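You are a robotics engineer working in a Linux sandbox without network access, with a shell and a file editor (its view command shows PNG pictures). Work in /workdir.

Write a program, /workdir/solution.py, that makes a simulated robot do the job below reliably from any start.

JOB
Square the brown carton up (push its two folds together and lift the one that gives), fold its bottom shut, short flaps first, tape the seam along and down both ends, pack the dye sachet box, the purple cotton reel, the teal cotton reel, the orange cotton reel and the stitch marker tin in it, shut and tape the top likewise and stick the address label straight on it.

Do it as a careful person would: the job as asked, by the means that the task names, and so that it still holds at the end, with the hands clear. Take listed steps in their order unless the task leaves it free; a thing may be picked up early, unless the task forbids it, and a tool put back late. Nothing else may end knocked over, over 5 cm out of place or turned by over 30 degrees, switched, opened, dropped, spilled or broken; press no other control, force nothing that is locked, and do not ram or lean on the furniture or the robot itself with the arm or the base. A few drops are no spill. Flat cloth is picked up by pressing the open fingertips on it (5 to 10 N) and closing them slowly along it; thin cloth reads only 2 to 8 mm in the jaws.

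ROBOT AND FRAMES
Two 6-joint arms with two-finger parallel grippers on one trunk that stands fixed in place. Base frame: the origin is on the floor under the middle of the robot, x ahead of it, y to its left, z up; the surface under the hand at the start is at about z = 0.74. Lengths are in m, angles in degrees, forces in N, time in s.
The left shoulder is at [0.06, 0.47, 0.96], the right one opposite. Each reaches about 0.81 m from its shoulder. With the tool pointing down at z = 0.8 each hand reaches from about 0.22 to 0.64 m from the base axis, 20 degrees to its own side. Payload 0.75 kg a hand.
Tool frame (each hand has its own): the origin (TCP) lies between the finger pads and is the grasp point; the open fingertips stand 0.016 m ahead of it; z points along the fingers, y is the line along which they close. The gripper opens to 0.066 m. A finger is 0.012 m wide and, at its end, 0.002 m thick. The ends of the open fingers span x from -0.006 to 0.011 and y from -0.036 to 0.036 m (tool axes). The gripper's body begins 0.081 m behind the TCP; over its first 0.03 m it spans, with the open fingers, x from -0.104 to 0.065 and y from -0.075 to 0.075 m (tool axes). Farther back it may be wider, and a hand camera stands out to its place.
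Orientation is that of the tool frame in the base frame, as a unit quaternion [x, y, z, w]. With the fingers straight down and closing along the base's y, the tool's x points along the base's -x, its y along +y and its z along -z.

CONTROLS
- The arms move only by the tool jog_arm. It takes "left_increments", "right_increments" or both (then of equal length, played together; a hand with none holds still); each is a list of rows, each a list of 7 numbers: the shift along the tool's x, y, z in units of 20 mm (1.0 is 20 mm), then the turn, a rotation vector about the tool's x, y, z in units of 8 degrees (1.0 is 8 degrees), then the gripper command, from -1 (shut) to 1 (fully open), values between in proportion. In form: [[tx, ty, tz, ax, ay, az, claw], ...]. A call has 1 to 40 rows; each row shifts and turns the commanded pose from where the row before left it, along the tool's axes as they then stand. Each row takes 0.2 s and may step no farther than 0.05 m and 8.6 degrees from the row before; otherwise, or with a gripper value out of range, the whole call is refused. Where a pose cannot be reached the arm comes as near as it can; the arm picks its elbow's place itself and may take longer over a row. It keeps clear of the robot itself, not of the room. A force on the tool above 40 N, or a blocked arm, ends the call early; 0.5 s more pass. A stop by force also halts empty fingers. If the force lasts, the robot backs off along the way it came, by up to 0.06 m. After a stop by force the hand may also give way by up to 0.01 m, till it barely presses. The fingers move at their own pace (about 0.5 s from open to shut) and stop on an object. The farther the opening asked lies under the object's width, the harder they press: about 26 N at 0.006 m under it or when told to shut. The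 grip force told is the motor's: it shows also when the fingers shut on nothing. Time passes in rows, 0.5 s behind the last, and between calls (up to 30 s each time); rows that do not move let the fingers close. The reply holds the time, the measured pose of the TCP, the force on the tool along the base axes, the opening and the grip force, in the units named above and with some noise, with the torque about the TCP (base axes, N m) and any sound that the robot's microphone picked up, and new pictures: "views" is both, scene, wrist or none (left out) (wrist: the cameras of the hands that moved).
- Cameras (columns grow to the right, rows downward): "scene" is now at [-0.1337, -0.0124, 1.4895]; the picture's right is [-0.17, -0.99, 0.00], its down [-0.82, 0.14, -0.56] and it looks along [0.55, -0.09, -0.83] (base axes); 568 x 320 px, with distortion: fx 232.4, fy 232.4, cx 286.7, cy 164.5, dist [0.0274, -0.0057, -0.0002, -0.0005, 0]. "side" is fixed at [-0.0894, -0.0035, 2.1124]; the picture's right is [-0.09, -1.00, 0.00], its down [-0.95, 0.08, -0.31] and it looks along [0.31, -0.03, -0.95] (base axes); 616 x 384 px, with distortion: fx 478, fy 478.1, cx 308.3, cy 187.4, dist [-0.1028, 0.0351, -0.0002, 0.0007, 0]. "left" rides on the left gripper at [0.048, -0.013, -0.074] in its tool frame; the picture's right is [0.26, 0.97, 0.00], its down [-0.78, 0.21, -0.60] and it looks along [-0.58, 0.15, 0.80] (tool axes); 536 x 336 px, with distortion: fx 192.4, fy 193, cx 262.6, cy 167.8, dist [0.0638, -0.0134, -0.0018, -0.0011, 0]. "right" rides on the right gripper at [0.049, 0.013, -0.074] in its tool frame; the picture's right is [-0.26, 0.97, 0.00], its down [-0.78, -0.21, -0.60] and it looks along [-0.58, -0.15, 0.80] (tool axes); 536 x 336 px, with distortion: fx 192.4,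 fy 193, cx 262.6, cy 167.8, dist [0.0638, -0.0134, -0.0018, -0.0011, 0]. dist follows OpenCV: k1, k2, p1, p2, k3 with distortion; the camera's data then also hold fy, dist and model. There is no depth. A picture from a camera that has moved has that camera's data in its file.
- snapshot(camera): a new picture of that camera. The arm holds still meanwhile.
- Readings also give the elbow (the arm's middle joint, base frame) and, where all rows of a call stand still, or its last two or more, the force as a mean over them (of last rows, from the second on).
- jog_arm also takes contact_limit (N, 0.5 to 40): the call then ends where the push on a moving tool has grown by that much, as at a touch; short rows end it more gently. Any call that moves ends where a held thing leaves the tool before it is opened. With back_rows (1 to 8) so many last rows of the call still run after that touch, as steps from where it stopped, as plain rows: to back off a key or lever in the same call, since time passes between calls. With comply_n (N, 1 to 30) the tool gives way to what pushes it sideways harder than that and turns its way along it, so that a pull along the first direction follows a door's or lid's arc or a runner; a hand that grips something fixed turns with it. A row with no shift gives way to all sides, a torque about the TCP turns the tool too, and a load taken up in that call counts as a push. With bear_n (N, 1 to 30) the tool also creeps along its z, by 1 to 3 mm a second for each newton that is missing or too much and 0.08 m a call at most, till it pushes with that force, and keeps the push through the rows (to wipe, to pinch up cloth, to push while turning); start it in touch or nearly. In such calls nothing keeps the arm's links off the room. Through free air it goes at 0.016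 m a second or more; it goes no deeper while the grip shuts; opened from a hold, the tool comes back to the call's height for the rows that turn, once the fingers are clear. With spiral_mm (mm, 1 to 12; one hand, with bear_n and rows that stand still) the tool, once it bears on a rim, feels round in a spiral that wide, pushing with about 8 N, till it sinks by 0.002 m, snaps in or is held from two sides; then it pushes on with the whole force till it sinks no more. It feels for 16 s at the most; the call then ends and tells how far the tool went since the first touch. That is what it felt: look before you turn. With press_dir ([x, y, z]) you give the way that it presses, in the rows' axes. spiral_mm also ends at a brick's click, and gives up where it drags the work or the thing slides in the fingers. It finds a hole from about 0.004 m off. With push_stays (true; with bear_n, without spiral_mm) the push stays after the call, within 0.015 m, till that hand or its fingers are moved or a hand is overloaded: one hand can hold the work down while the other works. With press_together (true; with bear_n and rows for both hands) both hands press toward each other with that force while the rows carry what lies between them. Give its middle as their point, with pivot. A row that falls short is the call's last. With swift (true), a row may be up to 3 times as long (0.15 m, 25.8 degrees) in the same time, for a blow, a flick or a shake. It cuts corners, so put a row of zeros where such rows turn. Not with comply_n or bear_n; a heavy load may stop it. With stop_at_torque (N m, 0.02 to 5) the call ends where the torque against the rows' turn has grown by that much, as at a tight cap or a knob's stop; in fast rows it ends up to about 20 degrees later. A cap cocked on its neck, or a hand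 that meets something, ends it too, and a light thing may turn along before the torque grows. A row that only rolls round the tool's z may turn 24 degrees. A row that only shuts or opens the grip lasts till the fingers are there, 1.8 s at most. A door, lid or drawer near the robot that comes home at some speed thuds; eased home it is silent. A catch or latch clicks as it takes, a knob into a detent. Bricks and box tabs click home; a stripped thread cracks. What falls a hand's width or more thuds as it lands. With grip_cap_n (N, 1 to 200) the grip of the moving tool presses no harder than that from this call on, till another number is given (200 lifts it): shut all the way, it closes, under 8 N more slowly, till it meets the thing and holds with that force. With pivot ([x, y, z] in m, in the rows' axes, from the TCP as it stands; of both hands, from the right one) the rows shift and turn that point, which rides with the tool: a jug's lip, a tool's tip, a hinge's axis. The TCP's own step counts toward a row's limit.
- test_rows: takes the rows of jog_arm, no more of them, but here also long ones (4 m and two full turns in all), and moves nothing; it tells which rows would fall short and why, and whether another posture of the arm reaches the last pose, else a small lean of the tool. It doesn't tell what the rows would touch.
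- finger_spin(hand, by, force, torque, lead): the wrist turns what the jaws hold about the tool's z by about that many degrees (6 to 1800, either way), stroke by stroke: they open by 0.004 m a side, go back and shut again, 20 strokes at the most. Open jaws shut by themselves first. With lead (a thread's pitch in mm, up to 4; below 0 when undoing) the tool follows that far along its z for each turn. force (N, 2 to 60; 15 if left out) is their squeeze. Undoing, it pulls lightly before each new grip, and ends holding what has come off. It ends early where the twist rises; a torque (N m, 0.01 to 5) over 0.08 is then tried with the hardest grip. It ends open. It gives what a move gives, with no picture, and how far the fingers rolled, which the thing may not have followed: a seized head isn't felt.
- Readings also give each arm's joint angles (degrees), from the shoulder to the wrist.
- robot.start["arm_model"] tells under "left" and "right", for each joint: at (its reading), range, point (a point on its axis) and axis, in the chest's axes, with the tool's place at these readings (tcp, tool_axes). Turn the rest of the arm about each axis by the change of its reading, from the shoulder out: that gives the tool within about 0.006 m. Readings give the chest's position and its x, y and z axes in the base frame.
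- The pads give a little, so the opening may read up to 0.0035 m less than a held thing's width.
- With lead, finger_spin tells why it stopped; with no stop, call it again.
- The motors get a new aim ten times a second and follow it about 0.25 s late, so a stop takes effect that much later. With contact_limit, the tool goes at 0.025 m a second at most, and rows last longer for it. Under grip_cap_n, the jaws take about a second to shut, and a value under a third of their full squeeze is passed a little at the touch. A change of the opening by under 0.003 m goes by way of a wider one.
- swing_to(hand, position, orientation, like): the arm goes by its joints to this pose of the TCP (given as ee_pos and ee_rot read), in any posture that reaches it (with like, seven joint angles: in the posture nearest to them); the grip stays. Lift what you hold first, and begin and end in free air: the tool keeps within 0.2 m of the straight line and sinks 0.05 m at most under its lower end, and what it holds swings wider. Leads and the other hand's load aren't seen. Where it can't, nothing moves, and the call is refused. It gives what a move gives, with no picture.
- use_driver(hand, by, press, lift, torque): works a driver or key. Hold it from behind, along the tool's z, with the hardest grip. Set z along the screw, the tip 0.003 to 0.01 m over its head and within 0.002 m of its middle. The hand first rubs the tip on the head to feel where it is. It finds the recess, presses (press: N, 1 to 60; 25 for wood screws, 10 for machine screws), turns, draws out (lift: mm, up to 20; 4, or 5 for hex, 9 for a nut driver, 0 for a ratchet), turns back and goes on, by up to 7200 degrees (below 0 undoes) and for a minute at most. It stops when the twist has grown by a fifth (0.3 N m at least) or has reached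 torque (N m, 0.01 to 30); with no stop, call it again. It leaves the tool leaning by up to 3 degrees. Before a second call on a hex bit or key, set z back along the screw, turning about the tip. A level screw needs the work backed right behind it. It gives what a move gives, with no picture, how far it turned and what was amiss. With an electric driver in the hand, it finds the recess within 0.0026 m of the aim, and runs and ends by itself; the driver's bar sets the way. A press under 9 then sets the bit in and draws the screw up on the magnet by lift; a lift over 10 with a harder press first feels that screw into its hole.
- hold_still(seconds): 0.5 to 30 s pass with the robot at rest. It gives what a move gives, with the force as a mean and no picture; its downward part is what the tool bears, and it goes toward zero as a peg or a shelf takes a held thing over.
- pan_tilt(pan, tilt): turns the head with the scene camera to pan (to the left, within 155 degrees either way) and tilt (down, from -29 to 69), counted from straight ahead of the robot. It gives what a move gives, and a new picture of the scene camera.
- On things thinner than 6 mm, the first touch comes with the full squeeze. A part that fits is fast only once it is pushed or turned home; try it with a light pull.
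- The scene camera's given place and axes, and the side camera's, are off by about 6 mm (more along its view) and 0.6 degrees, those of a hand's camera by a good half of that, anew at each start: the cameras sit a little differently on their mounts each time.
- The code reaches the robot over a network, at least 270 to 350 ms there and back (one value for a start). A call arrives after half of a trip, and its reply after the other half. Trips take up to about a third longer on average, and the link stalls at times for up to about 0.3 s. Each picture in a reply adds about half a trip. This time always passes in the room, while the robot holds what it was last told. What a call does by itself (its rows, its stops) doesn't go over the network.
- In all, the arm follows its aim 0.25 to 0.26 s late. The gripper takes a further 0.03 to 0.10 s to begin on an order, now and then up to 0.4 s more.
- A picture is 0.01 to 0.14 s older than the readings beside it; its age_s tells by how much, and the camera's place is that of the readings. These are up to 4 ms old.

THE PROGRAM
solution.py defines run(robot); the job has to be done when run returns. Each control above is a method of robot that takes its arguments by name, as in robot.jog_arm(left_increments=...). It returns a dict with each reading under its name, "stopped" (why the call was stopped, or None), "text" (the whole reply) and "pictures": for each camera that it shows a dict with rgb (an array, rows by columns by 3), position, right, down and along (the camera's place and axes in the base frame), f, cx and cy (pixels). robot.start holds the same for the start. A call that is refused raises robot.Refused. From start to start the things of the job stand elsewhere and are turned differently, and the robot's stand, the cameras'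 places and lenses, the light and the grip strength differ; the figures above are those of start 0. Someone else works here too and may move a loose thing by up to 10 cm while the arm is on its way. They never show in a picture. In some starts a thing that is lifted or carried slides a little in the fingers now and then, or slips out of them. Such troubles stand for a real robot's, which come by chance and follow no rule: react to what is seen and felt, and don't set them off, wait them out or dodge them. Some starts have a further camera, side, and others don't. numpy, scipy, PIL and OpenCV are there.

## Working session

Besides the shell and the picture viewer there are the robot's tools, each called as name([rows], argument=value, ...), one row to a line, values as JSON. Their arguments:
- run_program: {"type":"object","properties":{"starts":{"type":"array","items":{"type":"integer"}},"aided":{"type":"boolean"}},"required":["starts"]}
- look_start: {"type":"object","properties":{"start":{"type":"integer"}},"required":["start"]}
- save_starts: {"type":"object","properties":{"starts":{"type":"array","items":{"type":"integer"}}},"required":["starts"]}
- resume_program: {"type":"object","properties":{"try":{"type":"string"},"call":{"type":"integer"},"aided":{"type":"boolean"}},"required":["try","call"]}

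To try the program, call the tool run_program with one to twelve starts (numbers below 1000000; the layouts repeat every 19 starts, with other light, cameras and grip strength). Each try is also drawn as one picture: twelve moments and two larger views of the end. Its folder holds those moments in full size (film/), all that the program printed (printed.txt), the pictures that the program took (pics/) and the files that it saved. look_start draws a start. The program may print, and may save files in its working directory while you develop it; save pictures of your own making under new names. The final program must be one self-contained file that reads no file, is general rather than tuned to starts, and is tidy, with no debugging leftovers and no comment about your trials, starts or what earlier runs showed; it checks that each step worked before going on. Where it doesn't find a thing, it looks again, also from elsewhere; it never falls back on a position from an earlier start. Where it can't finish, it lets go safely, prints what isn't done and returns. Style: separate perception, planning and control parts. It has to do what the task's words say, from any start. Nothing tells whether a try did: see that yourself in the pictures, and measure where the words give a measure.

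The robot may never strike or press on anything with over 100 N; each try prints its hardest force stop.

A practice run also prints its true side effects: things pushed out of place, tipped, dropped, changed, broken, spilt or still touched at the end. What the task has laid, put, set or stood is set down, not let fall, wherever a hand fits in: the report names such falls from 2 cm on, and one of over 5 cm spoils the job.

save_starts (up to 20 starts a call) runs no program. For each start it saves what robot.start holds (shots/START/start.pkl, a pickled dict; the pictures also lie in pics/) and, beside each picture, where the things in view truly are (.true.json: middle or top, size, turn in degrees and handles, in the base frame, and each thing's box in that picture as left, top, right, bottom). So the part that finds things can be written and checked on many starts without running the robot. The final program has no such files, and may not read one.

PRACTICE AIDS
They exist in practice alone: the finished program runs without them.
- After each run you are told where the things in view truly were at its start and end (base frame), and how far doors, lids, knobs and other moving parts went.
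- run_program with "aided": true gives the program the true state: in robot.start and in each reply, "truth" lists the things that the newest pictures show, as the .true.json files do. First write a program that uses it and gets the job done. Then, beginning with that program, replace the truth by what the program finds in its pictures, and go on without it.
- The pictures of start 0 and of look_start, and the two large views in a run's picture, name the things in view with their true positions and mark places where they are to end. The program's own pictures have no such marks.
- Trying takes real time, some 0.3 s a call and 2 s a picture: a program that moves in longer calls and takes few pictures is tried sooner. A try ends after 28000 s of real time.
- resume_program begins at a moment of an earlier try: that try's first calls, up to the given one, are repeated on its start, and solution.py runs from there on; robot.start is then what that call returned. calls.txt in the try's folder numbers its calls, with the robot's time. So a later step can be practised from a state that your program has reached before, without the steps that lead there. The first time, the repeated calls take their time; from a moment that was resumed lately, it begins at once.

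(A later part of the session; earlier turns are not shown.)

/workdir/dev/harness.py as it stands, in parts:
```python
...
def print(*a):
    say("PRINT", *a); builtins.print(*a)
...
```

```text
truly, parts that move: brown carton left wall turns from 90 (shut) to 0 (open) degrees: 2 at the start, 2 to 135 on the way, 87.5 at the end; brown carton left bottom flap turns from 90 (shut) to 0 (open) degrees: 0 at the start, 0 to 172 on the way, 89.7 at the end; brown carton front bottom flap turns from 90 (shut) to 0 (open) degrees: 0 at the start, 0 to 90.7 on the way, 90.1 at the end; brown carton left top flap turns from 90 (shut) to 0 (open) degrees: 0 at the start, 0 to 172 on the way, 103.8 at the end; brown carton front top flap turns from 90 (shut) to 0 (open) degrees: 0 at the start, -73.6 to 90.7 on the way, 90.7 at the end; brown carton back wall turns from 90 (shut) to 0 (open) degrees: 178 at the start, 45 to 178 on the way, 92.5 at the end; brown carton back bottom flap turns from 90 (shut) to 0 (open) degrees: 0 at the start, 0 to 90.7 on the way, 90.1 at the end; brown carton back top flap turns from 90 (shut) to 0 (open) degrees: 0 at the start, -76.7 to 90.7 on the way, 90.4 at the end
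Trying again: the purple cotton reel is not where it was.
Trying again: the purple cotton reel is not where it was.
The carton is packed, taped and labelled.

start 326: the program ran to its end; ended at 1337 s after 571 calls; force stops 0; side effects: none; picture: runs/122_start326/film.png
truly, at the start (base frame, m): brown carton middle [0.342, -0.245, 0.742], turned -90.0 degrees; dye sachet box middle [0.337, 0.106, 0.755], turned 144.0 degrees; brown carton inside top [0.297, -0.245, 0.818], turned -90.0 degrees; purple cotton reel middle [0.311, 0.19, 0.761], turned -174.0 degrees; teal cotton reel middle [0.237, 0.03, 0.761], turned -80.0 degrees; orange cotton reel middle [0.364, -0.047, 0.761], turned -165.0 degrees; stitch marker tin middle [0.432, -0.097, 0.753], turned 177.0 degrees; address label middle [0.462, 0.03, 0.815], turned -90.0 degrees; brown carton left wall middle [0.342, -0.21, 0.748], turned to 2.0 degrees (shut 90.0, open 0.0); brown carton left top flap middle [0.427, -0.21, 0.748], turned to 0.0 degrees (shut 90.0, open 0.0); brown carton front top flap middle [0.431, -0.245, 0.742], turned to 0.0 degrees (shut 90.0, open 0.0); brown carton left bottom flap middle [0.257, -0.21, 0.748], turned to 0.0 degrees (shut 90.0, open 0.0); brown carton front bottom flap middle [0.253, -0.245, 0.742], turned to 0.0 degrees (shut 90.0, open 0.0); brown carton back wall middle [0.342, -0.395, 0.751], turned to 178.0 degrees (shut 90.0, open 0.0); brown carton back top flap middle [0.431, -0.395, 0.751], turned to 0.0 degrees (shut 90.0, open 0.0); brown carton back bottom flap middle [0.253, -0.395, 0.751], turned to 0.0 degrees (shut 90.0, open 0.0)
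truly, at the end (base frame, m): brown carton middle [0.394, -0.106, 0.792], turned -35.0 degrees; dye sachet box middle [0.314, -0.179, 0.761], turned 55.0 degrees; brown carton inside top [0.351, -0.169, 0.748], turned -35.0 degrees; purple cotton reel middle [0.351, -0.22, 0.767], turned -165.0 degrees; teal cotton reel middle [0.378, -0.172, 0.767], turned 164.0 degrees; orange cotton reel middle [0.367, -0.122, 0.766], turned -78.0 degrees; stitch marker tin middle [0.375, -0.149, 0.801], turned 173.0 degrees; address label middle [0.371, -0.146, 0.845], turned -123.0 degrees; red tape gun middle [0.368, -0.64, 0.769], turned 24.0 degrees; brown carton back top flap middle [0.334, -0.204, 0.843], turned to 90.4 degrees (shut 90.0, open 0.0); brown carton back wall middle [0.312, -0.236, 0.792], turned to 92.5 degrees (shut 90.0, open 0.0); brown carton right top flap middle [0.414, -0.214, 0.83], turned to 103.6 degrees (shut 90.0, open 0.0)
truly, parts that move: brown carton left wall turns from 90 (shut) to 0 (open) degrees: 2 at the start, 2 to 135 on the way, 87.5 at the end; brown carton left top flap turns from 90 (shut) to 0 (open) degrees: 0 at the start, 0 to 172 on the way, 103.7 at the end; brown carton front top flap turns from 90 (shut) to 0 (open) degrees: 0 at the start, -75.3 to 90.7 on the way, 90.7 at the end; brown carton left bottom flap turns from 90 (shut) to 0 (open) degrees: 0 at the start, 0 to 172 on the way, 89.7 at the end; brown carton front bottom flap turns from 90 (shut) to 0 (open) degrees: 0 at the start, 0 to 90.7 on the way, 90 at the end; brown carton back wall turns from 90 (shut) to 0 (open) degrees: 178 at the start, 45 to 178 on the way, 92.5 at the end; brown carton back top flap turns from 90 (shut) to 0 (open) degrees: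 0 at the start, -77.6 to 90.7 on the way, 90.4 at the end; brown carton back bottom flap turns from 90 (shut) to 0 (open) degrees: 0 at the start, 0 to 90.7 on the way, 90 at the end
Trying again: the orange cotton reel is not where it was.
The carton is packed, taped and labelled.

start 327: the program ran to its end; ended at 1204 s after 489 calls; force stops 0; side effects: none; picture: runs/122_start327/film.png
truly, at the start (base frame, m): brown carton middle [0.337, -0.215, 0.742], turned -73.0 degrees; dye sachet box middle [0.397, 0.239, 0.755], turned -101.0 degrees; brown carton inside top [0.294, -0.227, 0.818], turned -73.0 degrees; purple cotton reel middle [0.323, -0.002, 0.761], turned -87.0 degrees; teal cotton reel middle [0.276, 0.072, 0.761], turned -81.0 degrees; orange cotton reel middle [0.405, 0.013, 0.761], turned -78.0 degrees; stitch marker tin middle [0.485, 0.241, 0.753], turned 11.0 degrees; address label middle [0.497, 0.077, 0.815], turned -97.0 degrees; brown carton left wall middle [0.327, -0.181, 0.748], turned to 2.0 degrees (shut 90.0, open 0.0); brown carton left bottom flap middle [0.245, -0.205, 0.748], turned to 0.0 degrees (shut 90.0, open 0.0); brown carton front bottom flap middle [0.251, -0.24, 0.742], turned to 0.0 degrees (shut 90.0, open 0.0); brown carton left top flap middle [0.408, -0.157, 0.748], turned to 0.0 degrees (shut 90.0, open 0.0); brown carton front top flap middle [0.422, -0.189, 0.742], turned to 0.0 degrees (shut 90.0, open 0.0); label feeder middle [0.523, 0.073, 0.777], turned -97.0 degrees; brown carton back wall middle [0.379, -0.358, 0.751], turned to 178.0 degrees (shut 90.0, open 0.0); brown carton back bottom flap middle [0.294, -0.384, 0.751], turned to 0.0 degrees (shut 90.0, open 0.0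)
truly, at the end (base frame, m): brown carton middle [0.401, -0.043, 0.792], turned -34.0 degrees; dye sachet box middle [0.318, -0.119, 0.762], turned -124.0 degrees; brown carton inside top [0.358, -0.107, 0.748], turned -34.0 degrees; purple cotton reel middle [0.353, -0.157, 0.766], turned -150.0 degrees; teal cotton reel middle [0.381, -0.111, 0.766], turned -5.0 degrees; orange cotton reel middle [0.366, -0.053, 0.767], turned -18.0 degrees; stitch marker tin middle [0.376, -0.079, 0.801], turned 97.0 degrees; address label middle [0.367, -0.086, 0.845], turned -124.0 degrees; red tape gun middle [0.466, -0.612, 0.769], turned 0.0 degrees
truly, parts that move: brown carton left wall turns from 90 (shut) to 0 (open) degrees: 2 at the start, 2 to 135 on the way, 87.5 at the end; brown carton left bottom flap turns from 90 (shut) to 0 (open) degrees: 0 at the start, 0 to 172 on the way, 89.7 at the end; brown carton front bottom flap turns from 90 (shut) to 0 (open) degrees: 0 at the start, -0.7 to 90.9 on the way, 90.1 at the end; brown carton left top flap turns from 90 (shut) to 0 (open) degrees: 0 at the start, 0 to 172 on the way, 104.6 at the end; brown carton front top flap turns from 90 (shut) to 0 (open) degrees: 0 at the start, -68.7 to 90.7 on the way, 90.7 at the end; brown carton back wall turns from 90 (shut) to 0 (open) degrees: 178 at the start, 45 to 178 on the way, 92.5 at the end; brown carton back bottom flap turns from 90 (shut) to 0 (open) degrees: 0 at the start, 0 to 90.9 on the way, 90.1 at the end; brown carton back top flap turns from 90 (shut) to 0 (open) degrees: 0 at the start, -77.9 to 90.7 on the way, 90.6 at the end
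The carton is packed, taped and labelled.

start 328: the program ran to its end; ended at 1342 s after 569 calls; force stops 0; side effects: none; picture: runs/122_start328/film.png
truly, at the start (base frame, m): dye sachet box middle [0.286, 0.185, 0.755], turned -95.0 degrees; brown carton inside top [0.222, -0.266, 0.818], turned -83.0 degrees; purple cotton reel middle [0.216, -0.069, 0.761], turned -74.0 degrees; teal cotton reel middle [0.415, -0.072, 0.761], turned 74.0 degrees; orange cotton reel middle [0.32, -0.032, 0.761], turned -102.0 degrees; stitch marker tin middle [0.341, 0.087, 0.753], turned 126.0 degrees; address label middle [0.45, 0.11, 0.815], turned -65.0 degrees; label feeder middle [0.473, 0.121, 0.777], turned -65.0 degrees; brown carton back top flap middle [0.373, -0.398, 0.751], turned to 0.0 degrees (shut 90.0, open 0.0); leaflet middle [0.601, -0.318, 0.873], turned -91.0 degrees; brown carton back wall middle [0.285, -0.409, 0.751], turned to 178.0 degrees (shut 90.0, open 0.0); brown carton left top flap middle [0.346, -0.215, 0.748], turned to 0.0 degrees (shut 90.0, open 0.0); brown carton front top flap middle [0.354, -0.249, 0.742], turned to 0.0 degrees (shut 90.0, open 0.0); brown carton left wall middle [0.261, -0.226, 0.748], turned to 2.0 degrees (shut 90.0, open 0.0); brown carton back bottom flap middle [0.197, -0.42, 0.751], turned to 0.0 degrees (shut 90.0, open 0.0); red tape gun middle [0.442, -0.666, 0.769], turned 17.0 degrees
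truly, at the end (base frame, m): brown carton middle [0.398, -0.11, 0.792], turned -41.0 degrees; dye sachet box middle [0.306, -0.172, 0.762], turned -123.0 degrees; brown carton inside top [0.348, -0.168, 0.748], turned -41.0 degrees; purple cotton reel middle [0.343, -0.214, 0.767], turned -34.0 degrees; teal cotton reel middle [0.373, -0.176, 0.767], turned 55.0 degrees; orange cotton reel middle [0.363, -0.126, 0.766], turned -22.0 degrees; stitch marker tin middle [0.367, -0.151, 0.801], turned -121.0 degrees; address label middle [0.366, -0.146, 0.845], turned -130.0 degrees; red tape gun middle [0.444, -0.667, 0.769], turned 17.0 degrees; brown carton back top flap middle [0.327, -0.201, 0.843], turned to 90.5 degrees (shut 90.0, open 0.0); brown carton back wall middle [0.302, -0.23, 0.792], turned to 92.5 degrees (shut 90.0, open 0.0); brown carton right top flap middle [0.406, -0.22, 0.83], turned to 104.6 degrees (shut 90.0, open 0.0); brown carton right wall middle [0.435, -0.243, 0.792], turned to 87.5 degrees (shut 90.0, open 0.0)
truly, parts that move: brown carton back top flap turns from 90 (shut) to 0 (open) degrees: 0 at the start, -77.6 to 90.7 on the way, 90.5 at the end; brown carton back wall turns from 90 (shut) to 0 (open) degrees: 178 at the start, 45 to 178 on the way, 92.5 at the end; brown carton left top flap turns from 90 (shut) to 0 (open) degrees: 0 at the start, 0 to 172 on the way, 105.1 at the end; brown carton front top flap turns from 90 (shut) to 0 (open) degrees: 0 at the start, -72.6 to 90.8 on the way, 90.7 at the end; brown carton left wall turns from 90 (shut) to 0 (open) degrees: 2 at the start, 2 to 135 on the way, 87.5 at the end; brown carton back bottom flap turns from 90 (shut) to 0 (open) degrees: 0 at the start, 0 to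 90.7 on the way, 90.1 at the end; brown carton front bottom flap turns from 90 (shut) to 0 (open) degrees: 0 at the start, -0.3 to 90.7 on the way, 90.1 at the end; brown carton left bottom flap turns from 90 (shut) to 0 (open) degrees: 0 at the start, 0 to 172 on the way, 89.8 at the end
Trying again: the stitch marker tin is not where it was.
Trying again: the carton did not stay square.
The carton is packed, taped and labelled.

start 329: the program ran to its end; ended at 1164 s after 473 calls; force stops 0; side effects: none; picture: runs/122_start329/film.png
truly, at the start (base frame, m): brown carton middle [0.299, -0.168, 0.742], turned -92.0 degrees; dye sachet box middle [0.313, 0.285, 0.755], turned -116.0 degrees; brown carton inside top [0.254, -0.166, 0.818], turned -92.0 degrees; purple cotton reel middle [0.429, 0.284, 0.761], turned -66.0 degrees; teal cotton reel middle [0.257, 0.033, 0.761], turned 114.0 degrees; orange cotton reel middle [0.341, 0.02, 0.761], turned 35.0 degrees; stitch marker tin middle [0.298, 0.162, 0.753], turned 166.0 degrees; address label middle [0.47, 0.099, 0.815], turned -81.0 degrees; brown carton left top flap middle [0.385, -0.136, 0.748], turned to 0.0 degrees (shut 90.0, open 0.0); brown carton front top flap middle [0.387, -0.172, 0.742], turned to 0.0 degrees (shut 90.0, open 0.0); brown carton left wall middle [0.3, -0.133, 0.748], turned to 2.0 degrees (shut 90.0, open 0.0); leaflet middle [0.601, -0.2, 0.873], turned -86.0 degrees; brown carton back top flap middle [0.382, -0.321, 0.751], turned to 0.0 degrees (shut 90.0, open 0.0); brown carton left bottom flap middle [0.215, -0.13, 0.748], turned to 0.0 degrees (shut 90.0, open 0.0); brown carton back wall middle [0.293, -0.318, 0.751], turned to 178.0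 degrees (shut 90.0, open 0.0); brown carton front bottom flap middle [0.21, -0.165, 0.742], turned to 0.0 degrees (shut 90.0, open 0.0)
truly, at the end (base frame, m): brown carton middle [0.41, -0.118, 0.792], turned -43.0 degrees; dye sachet box middle [0.322, -0.181, 0.761], turned -131.0 degrees; purple cotton reel middle [0.351, -0.226, 0.767], turned -137.0 degrees; teal cotton reel middle [0.383, -0.185, 0.767], turned 140.0 degrees; orange cotton reel middle [0.376, -0.134, 0.766], turned 140.0 degrees; stitch marker tin middle [0.38, -0.159, 0.801], turned -102.0 degrees; address label middle [0.385, -0.15, 0.845], turned -134.0 degrees; red tape gun middle [0.418, -0.592, 0.769], turned -3.0 degrees; brown carton back top flap middle [0.336, -0.207, 0.843], turned to 90.7 degrees (shut 90.0, open 0.0); brown carton back wall middle [0.31, -0.234, 0.792], turned to 92.5 degrees (shut 90.0, open 0.0); brown carton right top flap middle [0.414, -0.228, 0.829], turned to 104.7 degrees (shut 90.0, open 0.0)
truly, parts that move: brown carton left top flap turns from 90 (shut) to 0 (open) degrees: 0 at the start, 0 to 172 on the way, 104.6 at the end; brown carton front top flap turns from 90 (shut) to 0 (open) degrees: 0 at the start, -75.2 to 90.7 on the way, 90.7 at the end; brown carton left wall turns from 90 (shut) to 0 (open) degrees: 2 at the start, 2 to 135 on the way, 87.5 at the end; brown carton back top flap turns from 90 (shut) to 0 (open) degrees: 0 at the start, -76.9 to 90.8 on the way, 90.7 at the end; brown carton left bottom flap turns from 90 (shut) to 0 (open) degrees: 0 at the start, 0 to 172 on the way, 89.7 at the end; brown carton back wall turns from 90 (shut) to 0 (open) degrees: 178 at the start, 45 to 178 on the way, 92.5 at the end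; brown carton front bottom flap turns from 90 (shut) to 0 (open) degrees: 0 at the start, 0 to 90.7 on the way, 90.1 at the end; brown carton back bottom flap turns from 90 (shut) to 0 (open) degrees: 0 at the start, 0 to 90.7 on the way, 90.1 at the end
The carton is packed, taped and labelled.

start 330: the program ran to its end; ended at 1063 s after 436 calls; force stops 0; side effects: none; picture: runs/122_start330/film.png
truly, at the start (base frame, m): brown carton middle [0.384, -0.147, 0.742], turned -87.0 degrees; dye sachet box middle [0.479, 0.086, 0.755], turned 13.0 degrees; brown carton inside top [0.339, -0.15, 0.818], turned -87.0 degrees; purple cotton reel middle [0.435, 0.207, 0.761], turned 22.0 degrees; teal cotton reel middle [0.33, 0.345, 0.761], turned 56.0 degrees; orange cotton reel middle [0.286, 0.041, 0.761], turned -88.0 degrees; stitch marker tin middle [0.408, 0.306, 0.753], turned 84.0 degrees; address label middle [0.528, 0.201, 0.815], turned -90.0 degrees; brown carton left bottom flap middle [0.297, -0.117, 0.748], turned to 0.0 degrees (shut 90.0, open 0.0); brown carton left wall middle [0.381, -0.112, 0.748], turned to 2.0 degrees (shut 90.0, open 0.0); brown carton front bottom flap middle [0.295, -0.152, 0.742], turned to 0.0 degrees (shut 90.0, open 0.0); brown carton left top flap middle [0.466, -0.107, 0.748], turned to 0.0 degrees (shut 90.0, open 0.0); brown carton front top flap middle [0.472, -0.142, 0.742], turned to 0.0 degrees (shut 90.0, open 0.0); brown carton back bottom flap middle [0.304, -0.302, 0.751], turned to 0.0 degrees (shut 90.0, open 0.0); brown carton back wall middle [0.392, -0.297, 0.751], turned to 178.0 degrees (shut 90.0, open 0.0); label feeder middle [0.554, 0.201, 0.777], turned -90.0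 degrees
truly, at the end (base frame, m): brown carton middle [0.399, -0.043, 0.792], turned -34.0 degrees; dye sachet box middle [0.318, -0.119, 0.761], turned -123.0 degrees; purple cotton reel middle [0.355, -0.156, 0.767], turned -102.0 degrees; teal cotton reel middle [0.383, -0.107, 0.767], turned 166.0 degrees; orange cotton reel middle [0.366, -0.059, 0.767], turned 60.0 degrees; stitch marker tin middle [0.373, -0.082, 0.801], turned 140.0 degrees; address label middle [0.375, -0.079, 0.845], turned -123.0 degrees; red tape gun middle [0.421, -0.535, 0.769], turned 13.0 degrees
truly, parts that move: brown carton left bottom flap turns from 90 (shut) to 0 (open) degrees: 0 at the start, 0 to 172 on the way, 89.7 at the end; brown carton left wall turns from 90 (shut) to 0 (open) degrees: 2 at the start, 2 to 135 on the way, 87.4 at the end; brown carton front bottom flap turns from 90 (shut) to 0 (open) degrees: 0 at the start, -1.4 to 90.7 on the way, 90.1 at the end; brown carton left top flap turns from 90 (shut) to 0 (open) degrees: 0 at the start, 0 to 172 on the way, 104.7 at the end; brown carton front top flap turns from 90 (shut) to 0 (open) degrees: 0 at the start, -74.3 to 90.7 on the way, 90.7 at the end; brown carton back bottom flap turns from 90 (shut) to 0 (open) degrees: 0 at the start, 0 to 90.7 on the way, 90.1 at the end; brown carton back wall turns from 90 (shut) to 0 (open) degrees: 178 at the start, 45 to 178 on the way, 92.6 at the end; brown carton back top flap turns from 90 (shut) to 0 (open) degrees: 0 at the start, -76.1 to 90.7 on the way, 90.6 at the end
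The carton is packed, taped and labelled.
```

```bash
cd /workdir; grep -n "def run" -A45 dev/harness.py; grep -n "^1[23][0-9] \|^   carton" runs/121_start286/log.txt | head -20 | cut -c1-150; grep -n "def edge_goal" -A12 dev/src/3_planning.py; grep -n "def choose_stations" -A45 dev/src/3_planning.py
```

```text
62:def run(robot):
63-    state = _unpack(pickle.loads(base64.b64decode(STATE))) if STATE else None
64-    rec = _Rec(robot, state["n"] if state else 0); marks = rec.marks = {}
65-    if state:
66-        job = state["job"]; job.arms.robot = rec; job.arms.reading = robot.start
67-        for k, v in vars(Job(rec)).items(): job.__dict__.setdefault(k, v)
68-    else: job = Job(rec)
69-    rec.job = job
70-    try:
71-        for k, (name, step) in enumerate(job.steps() + [("end", lambda: None)]):
72-            if state and k < {n: i for i, (n, _) in enumerate(job.steps())}.get(state["name"], 1 if state["k"] < 3 else 99): continue
73-            marks[k] = dict(k=k, n=rec.n, name=name, job=_pack(job))
74-            if k >= STOP: break
75-            say(f"== {k} {name} (call {rec.n})"); job.persist(step, TRIES)
76-        if "extra" in globals():
77-            extra(job); marks[99] = dict(k=99, n=rec.n, name="extra", job=_pack(job))
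78-    except Exception as e:
79-        say("EXC", type(e).__name__, str(e)[:130], "@", " ".join(f"{x.name}:{x.lineno}" for x in traceback.extract_tb(e.__traceback__)[2:]))
80-    finally:
81-        pickle.dump(dict(log=rec.log, marks=marks, job=_pack(job)), open("log.pkl", "wb"))
82-def gun_state(job):
83-    if not job.arms.robot.start.get("truth"): return say("   >>", job.arms.sounds)
84-    job.look("right"); g = {t["name"]: t for t in job.arms.robot.last.get("truth", [])}.get("red tape gun")
85-    if not g: return say("   >>", job.arms.sounds)
86-    d = np.array(g["handles"][0]) - g["centre"]; G0 = job.arms.pose("right") @ inverse(job.gun_grip)
87-    def res(x):
88-        G = spin(x) @ G0
89-        return np.r_[(G[:3, :3] @ [-0.0934, -0.017, 0] - d) * 1000, np.degrees(np.arccos(np.clip(G[2, 2], -1, 1))) - g["tilt"], wrap(heading(G) - g["yaw"]) * np.hypot(G[0, 0], G[1, 0]) * 0.5]
90-    G = spin(least_squares(res, np.zeros(3) + 0.1).x) @ G0; G[:3, 3] = np.array(g["centre"])
91-    i = {t["name"]: t for t in job.arms.robot.last.get("truth", [])}.get("brown carton inside")
92-    L = inverse(job.carton.rim) @ G; B = inverse(job.carton.rim) @ G0
93-    say("   >> roller", np.round(apply(L, GUN_ROLLER) * 1000).astype(int), "believed", np.round(apply(B, GUN_ROLLER) * 1000).astype(int), "lean %.0f" % np.degrees(np.arctan2(L[0, 0], -L[2, 0])), job.arms.sounds)
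61:   carton [ 0.3014 -0.1189  0.7461] -99.5 2.3 [0. 0. 0. 0.]
69:120 t228 approach:2350 jog_ | r [ 0.335 -0.099  0.785] e[0 2 2] r0.5 o0.0000
71:122 t230 drag:2647 jog_ | r [ 0.334 -0.1    0.769] e[-1  1  1] r0.2 o0.0000
72:123 t231 drag:2647 jog_ | r [ 0.334 -0.099  0.77 ] e[-1  2  2] r0.2 o0.0000
74:124 t237 drag:2648 jog_ | r [ 0.365 -0.008  0.781] e[1 4 1] r0.8 o0.0000
75:125 t239 drag:2649 jog_ | r [ 0.366 -0.008  0.84 ] e[1 3 1] r0.7 o0.0000
76:126 t240 look_at:2496 jog_ | l [0.301 0.58  1.059] e[ 1  0 -1] r0.2 | r [ 0.366 -0.008  0.843] e[1 4 4] r0.8
78:   carton [ 0.3364 -0.0325  0.7457] -92.7 2.1 [0. 0. 0. 0.]
79:132 t251 approach:2348 jog_ | l [0.347 0.172 0.815] e[ 1  0 -2] r0.2 | r [ 0.325 -0.242  0.815] e[-1  0 -2] r0.3
80:133 t253 approach:2349 jog_ | l [0.347 0.173 0.766] e[1 1 0] r0.3 | r [ 0.327 -0.241  0.766] e[1 1 0] r0.2
82:135 t255 square:2673 jog_ | l [0.346 0.173 0.756] e[ 0  1 -1] r0.3 | r [ 0.327 -0.242  0.757] e[0 0 0] r0.3
83:136 t256 square:2673 jog_ | l [0.346 0.173 0.756] e[ 0  1 -1] r0.2 | r [ 0.326 -0.242  0.756] e[-1  0 -1] r0.4
84:137 t257 square:2673 jog_ | l [0.347 0.174 0.758] e[1 2 1] r0.3 | r [ 0.326 -0.242  0.758] e[0 0 1] r0.3
86:138 t260 square:2674 jog_ | l [0.347 0.173 0.757] e[1 1 0] r0.3 F[-4 13 12] T0.40 | r [ 0.326 -0.208  0.759] e[-2  3  0] r0.2 F[ -5 -14   2] T0.23
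87:139 t261 square:2677 jog_ | l [0.347 0.173 0.757] e[1 1 0] r0.3 F[-4 14 10] T0.38 | r [ 0.326 -0.208  0.78 ] e[-2  2  0] r0.3 F[ -1 -10  -8] T0.13
99:   carton [0.3391 0.0369 0.8179] -91.6 87.4 [0. 0. 0. 0.]
113:   carton [ 0.3023 -0.0099  0.8665] -89.2 90.0 [ 1. -0. -0.  1.]
197:def edge_goal(point, inward, tilt, push):
198-    """The open fingertips side by side, tilted from straight down towards inward; level, they end on the point."""
199-    edge = np.array([FINGER_WIDTH / 2 * (1 if tilt > 90 else -1), 0, FINGERTIP])
200-    point = point - edge[0] * Z
201-    pose = aimed(point, sin(tilt) * inward - cos(tilt) * Z, -cos(tilt) * inward - sin(tilt) * Z) @ shift(*-edge)
202-    return Goal(pose, push, edge, FULL_OPENING)
203-
204-
205-def press_goal(frame, point, inward, lean, force):
206-    """The open fingertips side by side on something level."""
207-    pose = fingertips(point + FINGER_WIDTH / 2 * sin(lean) * Z, sin(lean) * inward - cos(lean) * Z, -inward)
208-    return Goal(pose, -force * Z, FINGERTIP * Z, FULL_OPENING).within(frame)
209-
878:def choose_stations(bed, places, table):
879-    """The places of the work within both arms' reach, clear of the things that must not be moved."""
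880-    fixed = bulks(places, *ITEMS) + [BASE_PLATE]
881-    candidates = places_on(np.arange(0.28, 0.345, 0.01), np.arange(-0.03, 0.025, 0.01), (-97, -90, -84))
882-    pack = best_place(packing_sweep(), candidates, fixed,
883-                      lambda place: 4 * overhang(place, table) + 2 * origin(place)[1])
884-    candidates = places_on(np.arange(0.31, 0.365, 0.005), np.arange(-0.115, -0.05, 0.01), (-42, -39, -36, -33))
885-    bottom, top = (best_place(taping_sweep(bottom_up), candidates, fixed,
886-                              lambda place: overhang(place, table) + origin(place)[1])
887-                   for bottom_up in (True, False))
888-    return Stations(choose_bed(bed, places), pack, bottom, top)
889-
890-
891-def choose_labelling(place, places, table):
892-    """How far askew the fingers take the label, and where the carton stands meanwhile: as now, if that will do."""
893-    fixed, feeder = bulks(places) + [BASE_PLATE], places["address label"]
894-
895-    def merit(option):
896-        askew, spot = option
897-        peeling, labelling = peeling_sweep(askew), labelling_sweep(askew)
898-        carton = block(spot, (2 * HALF_LENGTH, 2 * HALF_WIDTH, WALL + 2 * CARD))
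899-        ease = min(peeling.margin(feeder) / 6, peeling.room(feeder, [carton]) / 0.02, 1)
900-        if ease > 0:
901-            ease = min(ease, labelling.margin(spot) / 6, labelling.room(spot, fixed) / 0.012)
902-        dragging = 0.3 * (spot is not place) + 0.5 * apart(spot, place)[0]
903-        return ease - abs(askew) / 80 - dragging - 4 * overhang(spot, table)
904-
905-    spots = [place] + places_on(np.arange(0.3, 0.39, 0.02), np.arange(-0.27, -0.06, 0.02), (heading(place),))
906-    return max(itertools.product(range(10, -41, -10), spots), key=merit)
907-
908-
909-# ---- Moving things out of the way ----------------------------------------------------
910-
911-TILTS = (0, -12, 12, -24, 24, -35, 35, -45, -6, 6, -18, 18, -30, 30, -40, 21, -21)
912-AMPLE = 2
913-
914-
915-@dataclass(frozen=True)
916-class Transfer:
917-    """A thing to be moved to a spot, by which hand at what tilt and sideways lean, and how easily it is taken."""
918-    name: str
919-    spot: np.ndarray
920-    side: str
921-    tilt: float
922-    lean: float
923-    ease: float
```

```bash
cd /workdir; cmp solution.py dev/final_B.py && cmp solution.py runs/122_start330/solution.py && echo "final in place"; python3 - <<'E'
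import cv2,glob,json,numpy as np,os
ims=[];tp=[]
for s in range(319,331):
    d=f'/workdir/runs/122_start{s}'
    i=cv2.imread(sorted(glob.glob(d+'/film/*.png'))[-1])[70:310,150:530]
    i=cv2.resize(i,(360,227),interpolation=cv2.INTER_AREA); cv2.putText(i,str(s),(5,20),0,0.7,(0,255,0),2); ims.append(i)
    found=[]
    for f in sorted(glob.glob(d+'/pics/*_left.png'),key=lambda f:int(os.path.basename(f).split('_')[0])):
        n=int(os.path.basename(f).split('_')[0]); g=d+'/pics/%03d_right.png'%(n+1)
        if n<150 or not os.path.exists(g): continue
        a,b=(json.load(open(x[:-4]+'.json')) for x in (f,g))
        pa,pb=np.array(a['position']),np.array(b['position']); v=pb-pa
        ang=np.degrees(np.arctan2(v[1],v[0]))
        if np.hypot(*v[:2])>0.36 and np.hypot(*v[:2])<0.6 and ang>-38 and max(pa[2],pb[2])<1.12: found.append((n,f,g,round(pa[2],2)))
    print(s,[(x[0],x[3]) for x in found]); 
    if s>=321 and found:
        hi=[x for x in found if x[0]<found[0][0]+120][-1]
        row=[cv2.resize(cv2.imread(p)[40:320,100:440],(180,148),interpolation=cv2.INTER_AREA) for x in (hi,found[-1]) for p in x[1:3]]
        row=np.hstack(row); cv2.putText(row,str(s),(5,16),0,0.55,(0,255,0),2); tp.append(row)
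A=np.vstack([np.hstack(ims[k:k+4]) for k in range(0,12,4)])
while len(tp)<10: tp.append(np.zeros((148,720,3),np.uint8))
B=np.vstack([np.hstack(tp[k:k+2]) for k in range(0,10,2)])
cv2.imwrite('/workdir/view/a.png',np.vstack([A,B]))
E
```

```text
final in place
319 []
320 []
321 []
322 []
323 []
324 []
325 []
326 []
327 []
328 []
329 []
330 []
```

View /workdir/view/a.png

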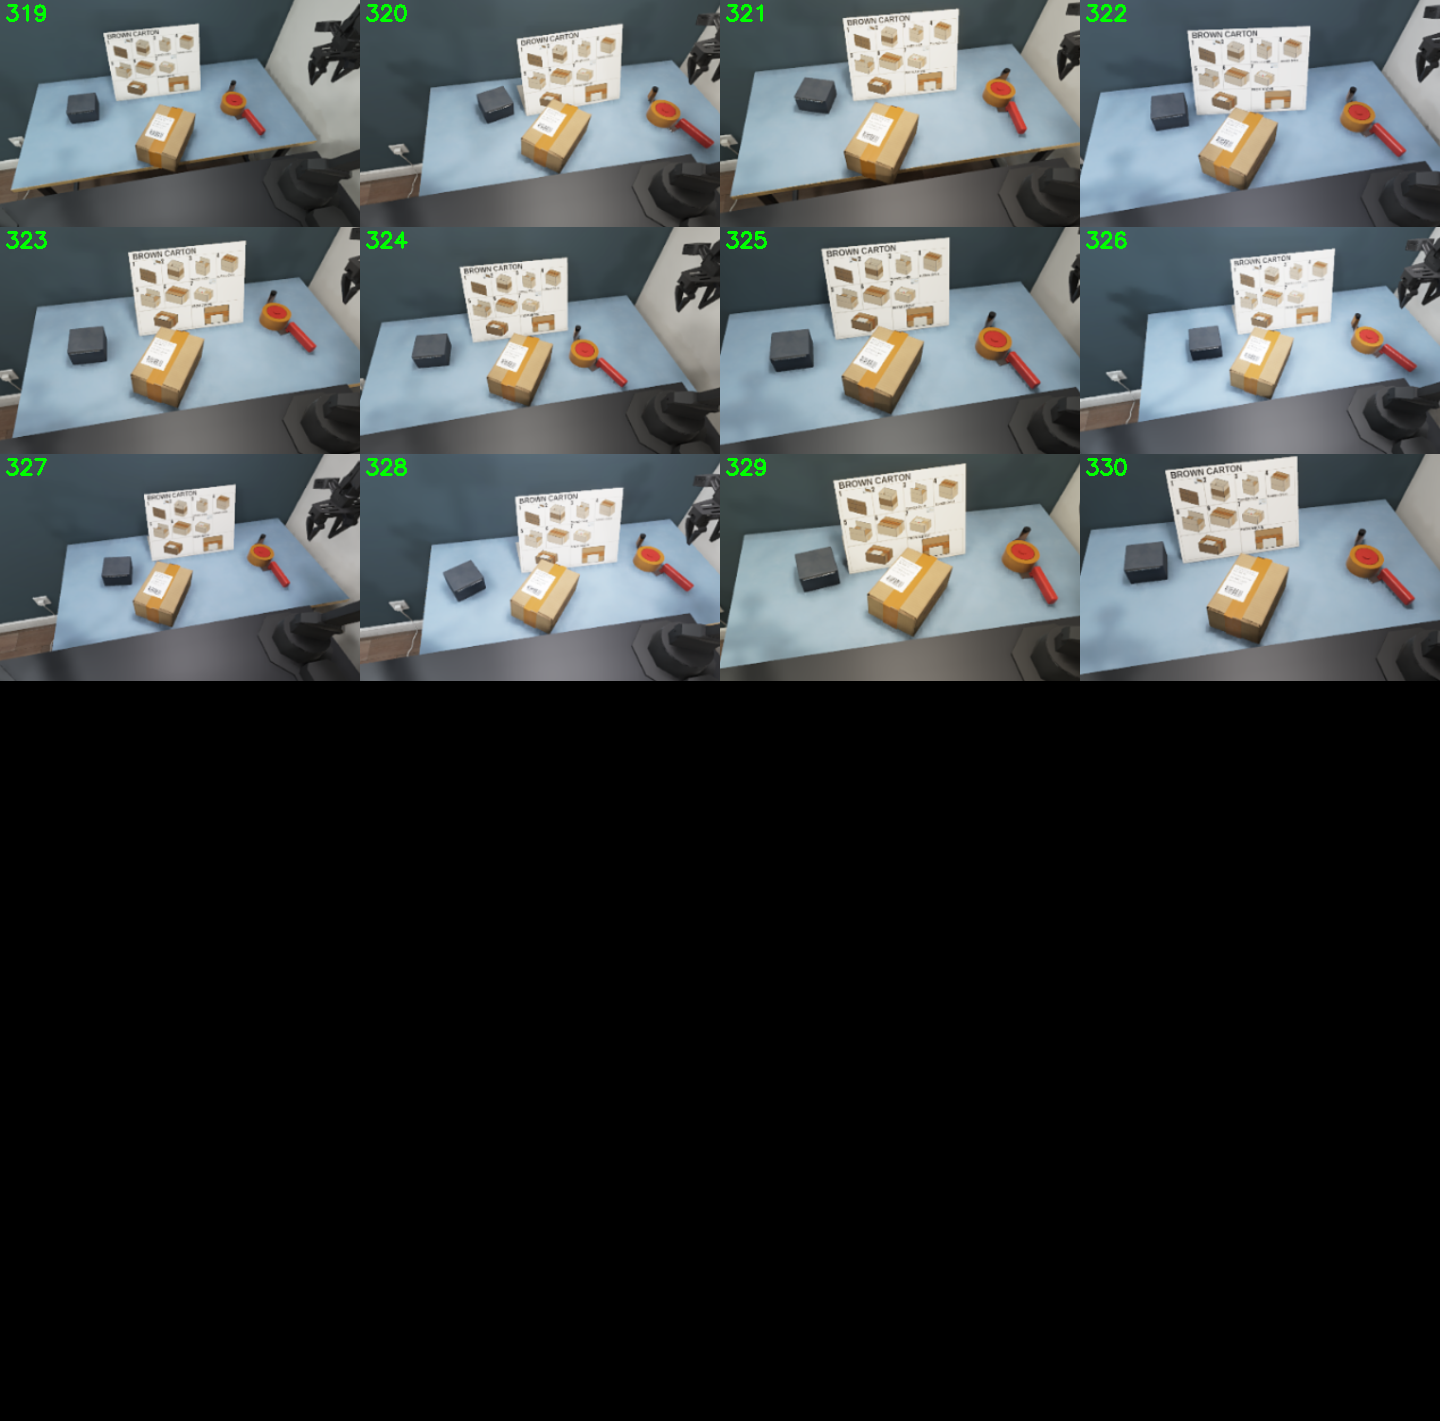

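```bash
cd /workdir; grep swing_to runs/122_start324/calls.txt | tr '\n' ';'; ls runs/122_start324/film | tr '\n' ' '; python3 - <<'E'
import cv2,glob,json,numpy as np,os
def cam(f): return np.array(json.load(open(f[:-4]+'.json'))['position'])
d='/workdir/runs/119_start297/pics/'; L0,R0=cam(d+'467_left.png'),cam(d+'468_right.png'); print(L0,R0)
v0=R0-L0; tp=[]
for s in range(321,331):
    d=f'/workdir/runs/122_start{s}'; found=[]
    for f in sorted(glob.glob(d+'/pics/*_left.png'),key=lambda f:int(os.path.basename(f).split('_')[0])):
        n=int(os.path.basename(f).split('_')[0]); g=d+'/pics/%03d_right.png'%(n+1)
        if n<150 or not os.path.exists(g): continue
        pa,pb=cam(f),cam(g)
        if np.linalg.norm((pb-pa-v0)[:2])<0.13: found.append((n,f,g,round(pa[2],2)))
    print(s,[(x[0],x[3]) for x in found])
    if found:
        hi=[x for x in found if x[0]<found[0][0]+120][-1]
        row=np.hstack([cv2.resize(cv2.imread(p)[40:320,100:440],(180,148),interpolation=cv2.INTER_AREA) for x in (hi,found[-1]) for p in x[1:3]])
        cv2.putText(row,str(s),(5,16),0,0.55,(0,255,0),2); tp.append(row)
while len(tp)<10: tp.append(np.zeros((148,720,3),np.uint8))
cv2.imwrite('/workdir/view/a.png',np.vstack([np.hstack(tp[k:k+2]) for k in range(0,10,2)]))
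E
```

```text
1 1.9 s swing_to;2 4.7 s swing_to;173 336.6 s swing_to;174 337.6 s swing_to;213 412.4 s swing_to;214 413.4 s swing_to;253 488.3 s swing_to;254 489.3 s swing_to;293 565.5 s swing_to;294 566.5 s swing_to;00_0s.png 01_167s.png 02_312s.png 03_507s.png 04_604s.png 05_793s.png 06_883s.png 07_1020s.png 08_1153s.png 09_1322s.png 10_1393s.png 11_1465s.png [0.2408 0.1643 0.9435] [ 0.4753 -0.2979  0.9404]
321 [(239, np.float64(1.01)), (440, np.float64(0.94))]
322 [(290, np.float64(1.01)), (490, np.float64(0.93))]
323 [(276, np.float64(1.01)), (476, np.float64(0.94)), (488, np.float64(0.94)), (537, np.float64(0.94))]
324 [(461, np.float64(1.01)), (656, np.float64(0.94))]
325 [(278, np.float64(1.01)), (483, np.float64(0.93))]
326 [(301, np.float64(1.01)), (541, np.float64(0.94))]
327 [(279, np.float64(1.01)), (478, np.float64(0.93))]
328 [(348, np.float64(1.0)), (552, np.float64(0.92))]
329 [(251, np.float64(1.01)), (448, np.float64(0.94))]
330 [(227, np.float64(1.01)), (422, np.float64(0.94))]
```

View /workdir/view/a.png

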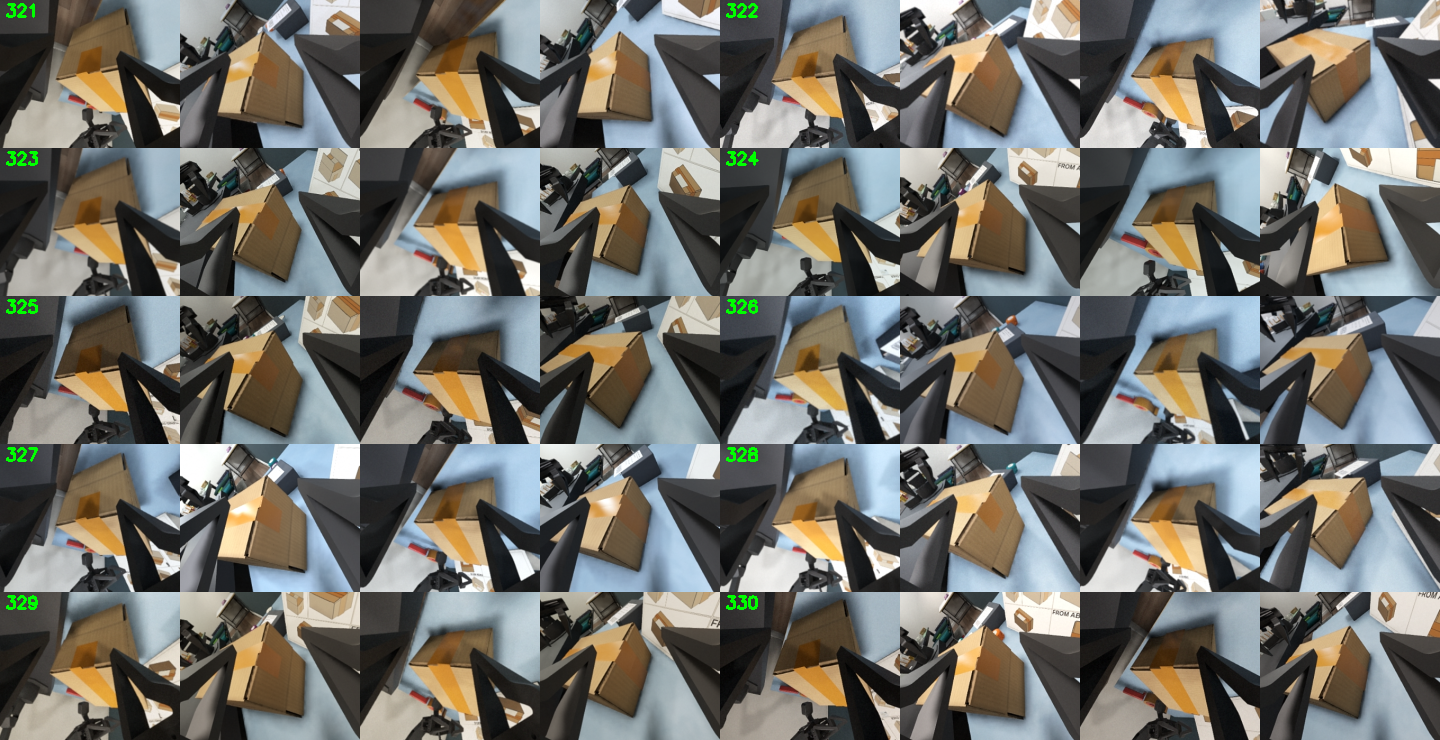

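```bash
cd /workdir; cmp solution.py runs/122_start330/solution.py && python3 tools/lint.py 120; grep -nE "open\(|pickle|truth|DEV|start [0-9]|TODO" solution.py; sed -n 1,14p solution.py; cat runs/120_*/printed.txt runs/122_*/printed.txt | sed 's/row [0-9]* //' | sort | uniq -c | sort -rn | cut -c1-130
```

```text
2953 lines; {110: 114, 120: 0, 125: 0, 130: 0, 140: 0}
no docstring: ['taping_sweep', 'goal_at', 'merit', '__init__', '__init__']
"""Erect a flat carton, tape its bottom, pack it, tape its top and label it.

Lengths are in metres, angles in degrees and forces in newtons. A pose is a 4 x 4 matrix,
in the base frame unless its name says otherwise. The file has five parts: geometry,
perception, planning, control, and the steps of the job.
"""
import itertools
from contextlib import suppress
from dataclasses import dataclass, field, replace
from functools import cache, cached_property, partial

import cv2
import numpy as np
from scipy.optimize import least_squares
     24 The carton is packed, taped and labelled.
      5 Trying again: stopped in (right hand): the held thing left the tool.
      5 Trying again: stopped in (right hand): the force on the tool passed its limit at 40 N (the readings are from after the sto
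      3 Trying again: the purple cotton reel is not where it was.
      3 Trying again: the orange cotton reel is not where it was.
      3 Trying again: stopped in (left hand): the held thing left the tool.
      2 Trying again: the tape does not run along the seam and down both ends.
      2 The tape gun has slipped from the fingers.
      1 Trying again: the stitch marker tin is not where it was.
      1 Trying again: the dye sachet box is not where it was.
      1 Trying again: the carton did not stay square.
      1 Trying again: stopped in (right hand): the force on the tool passed its limit at 42 N (the readings are from after the sto
      1 The stitch marker tin has slipped from the fingers.
```

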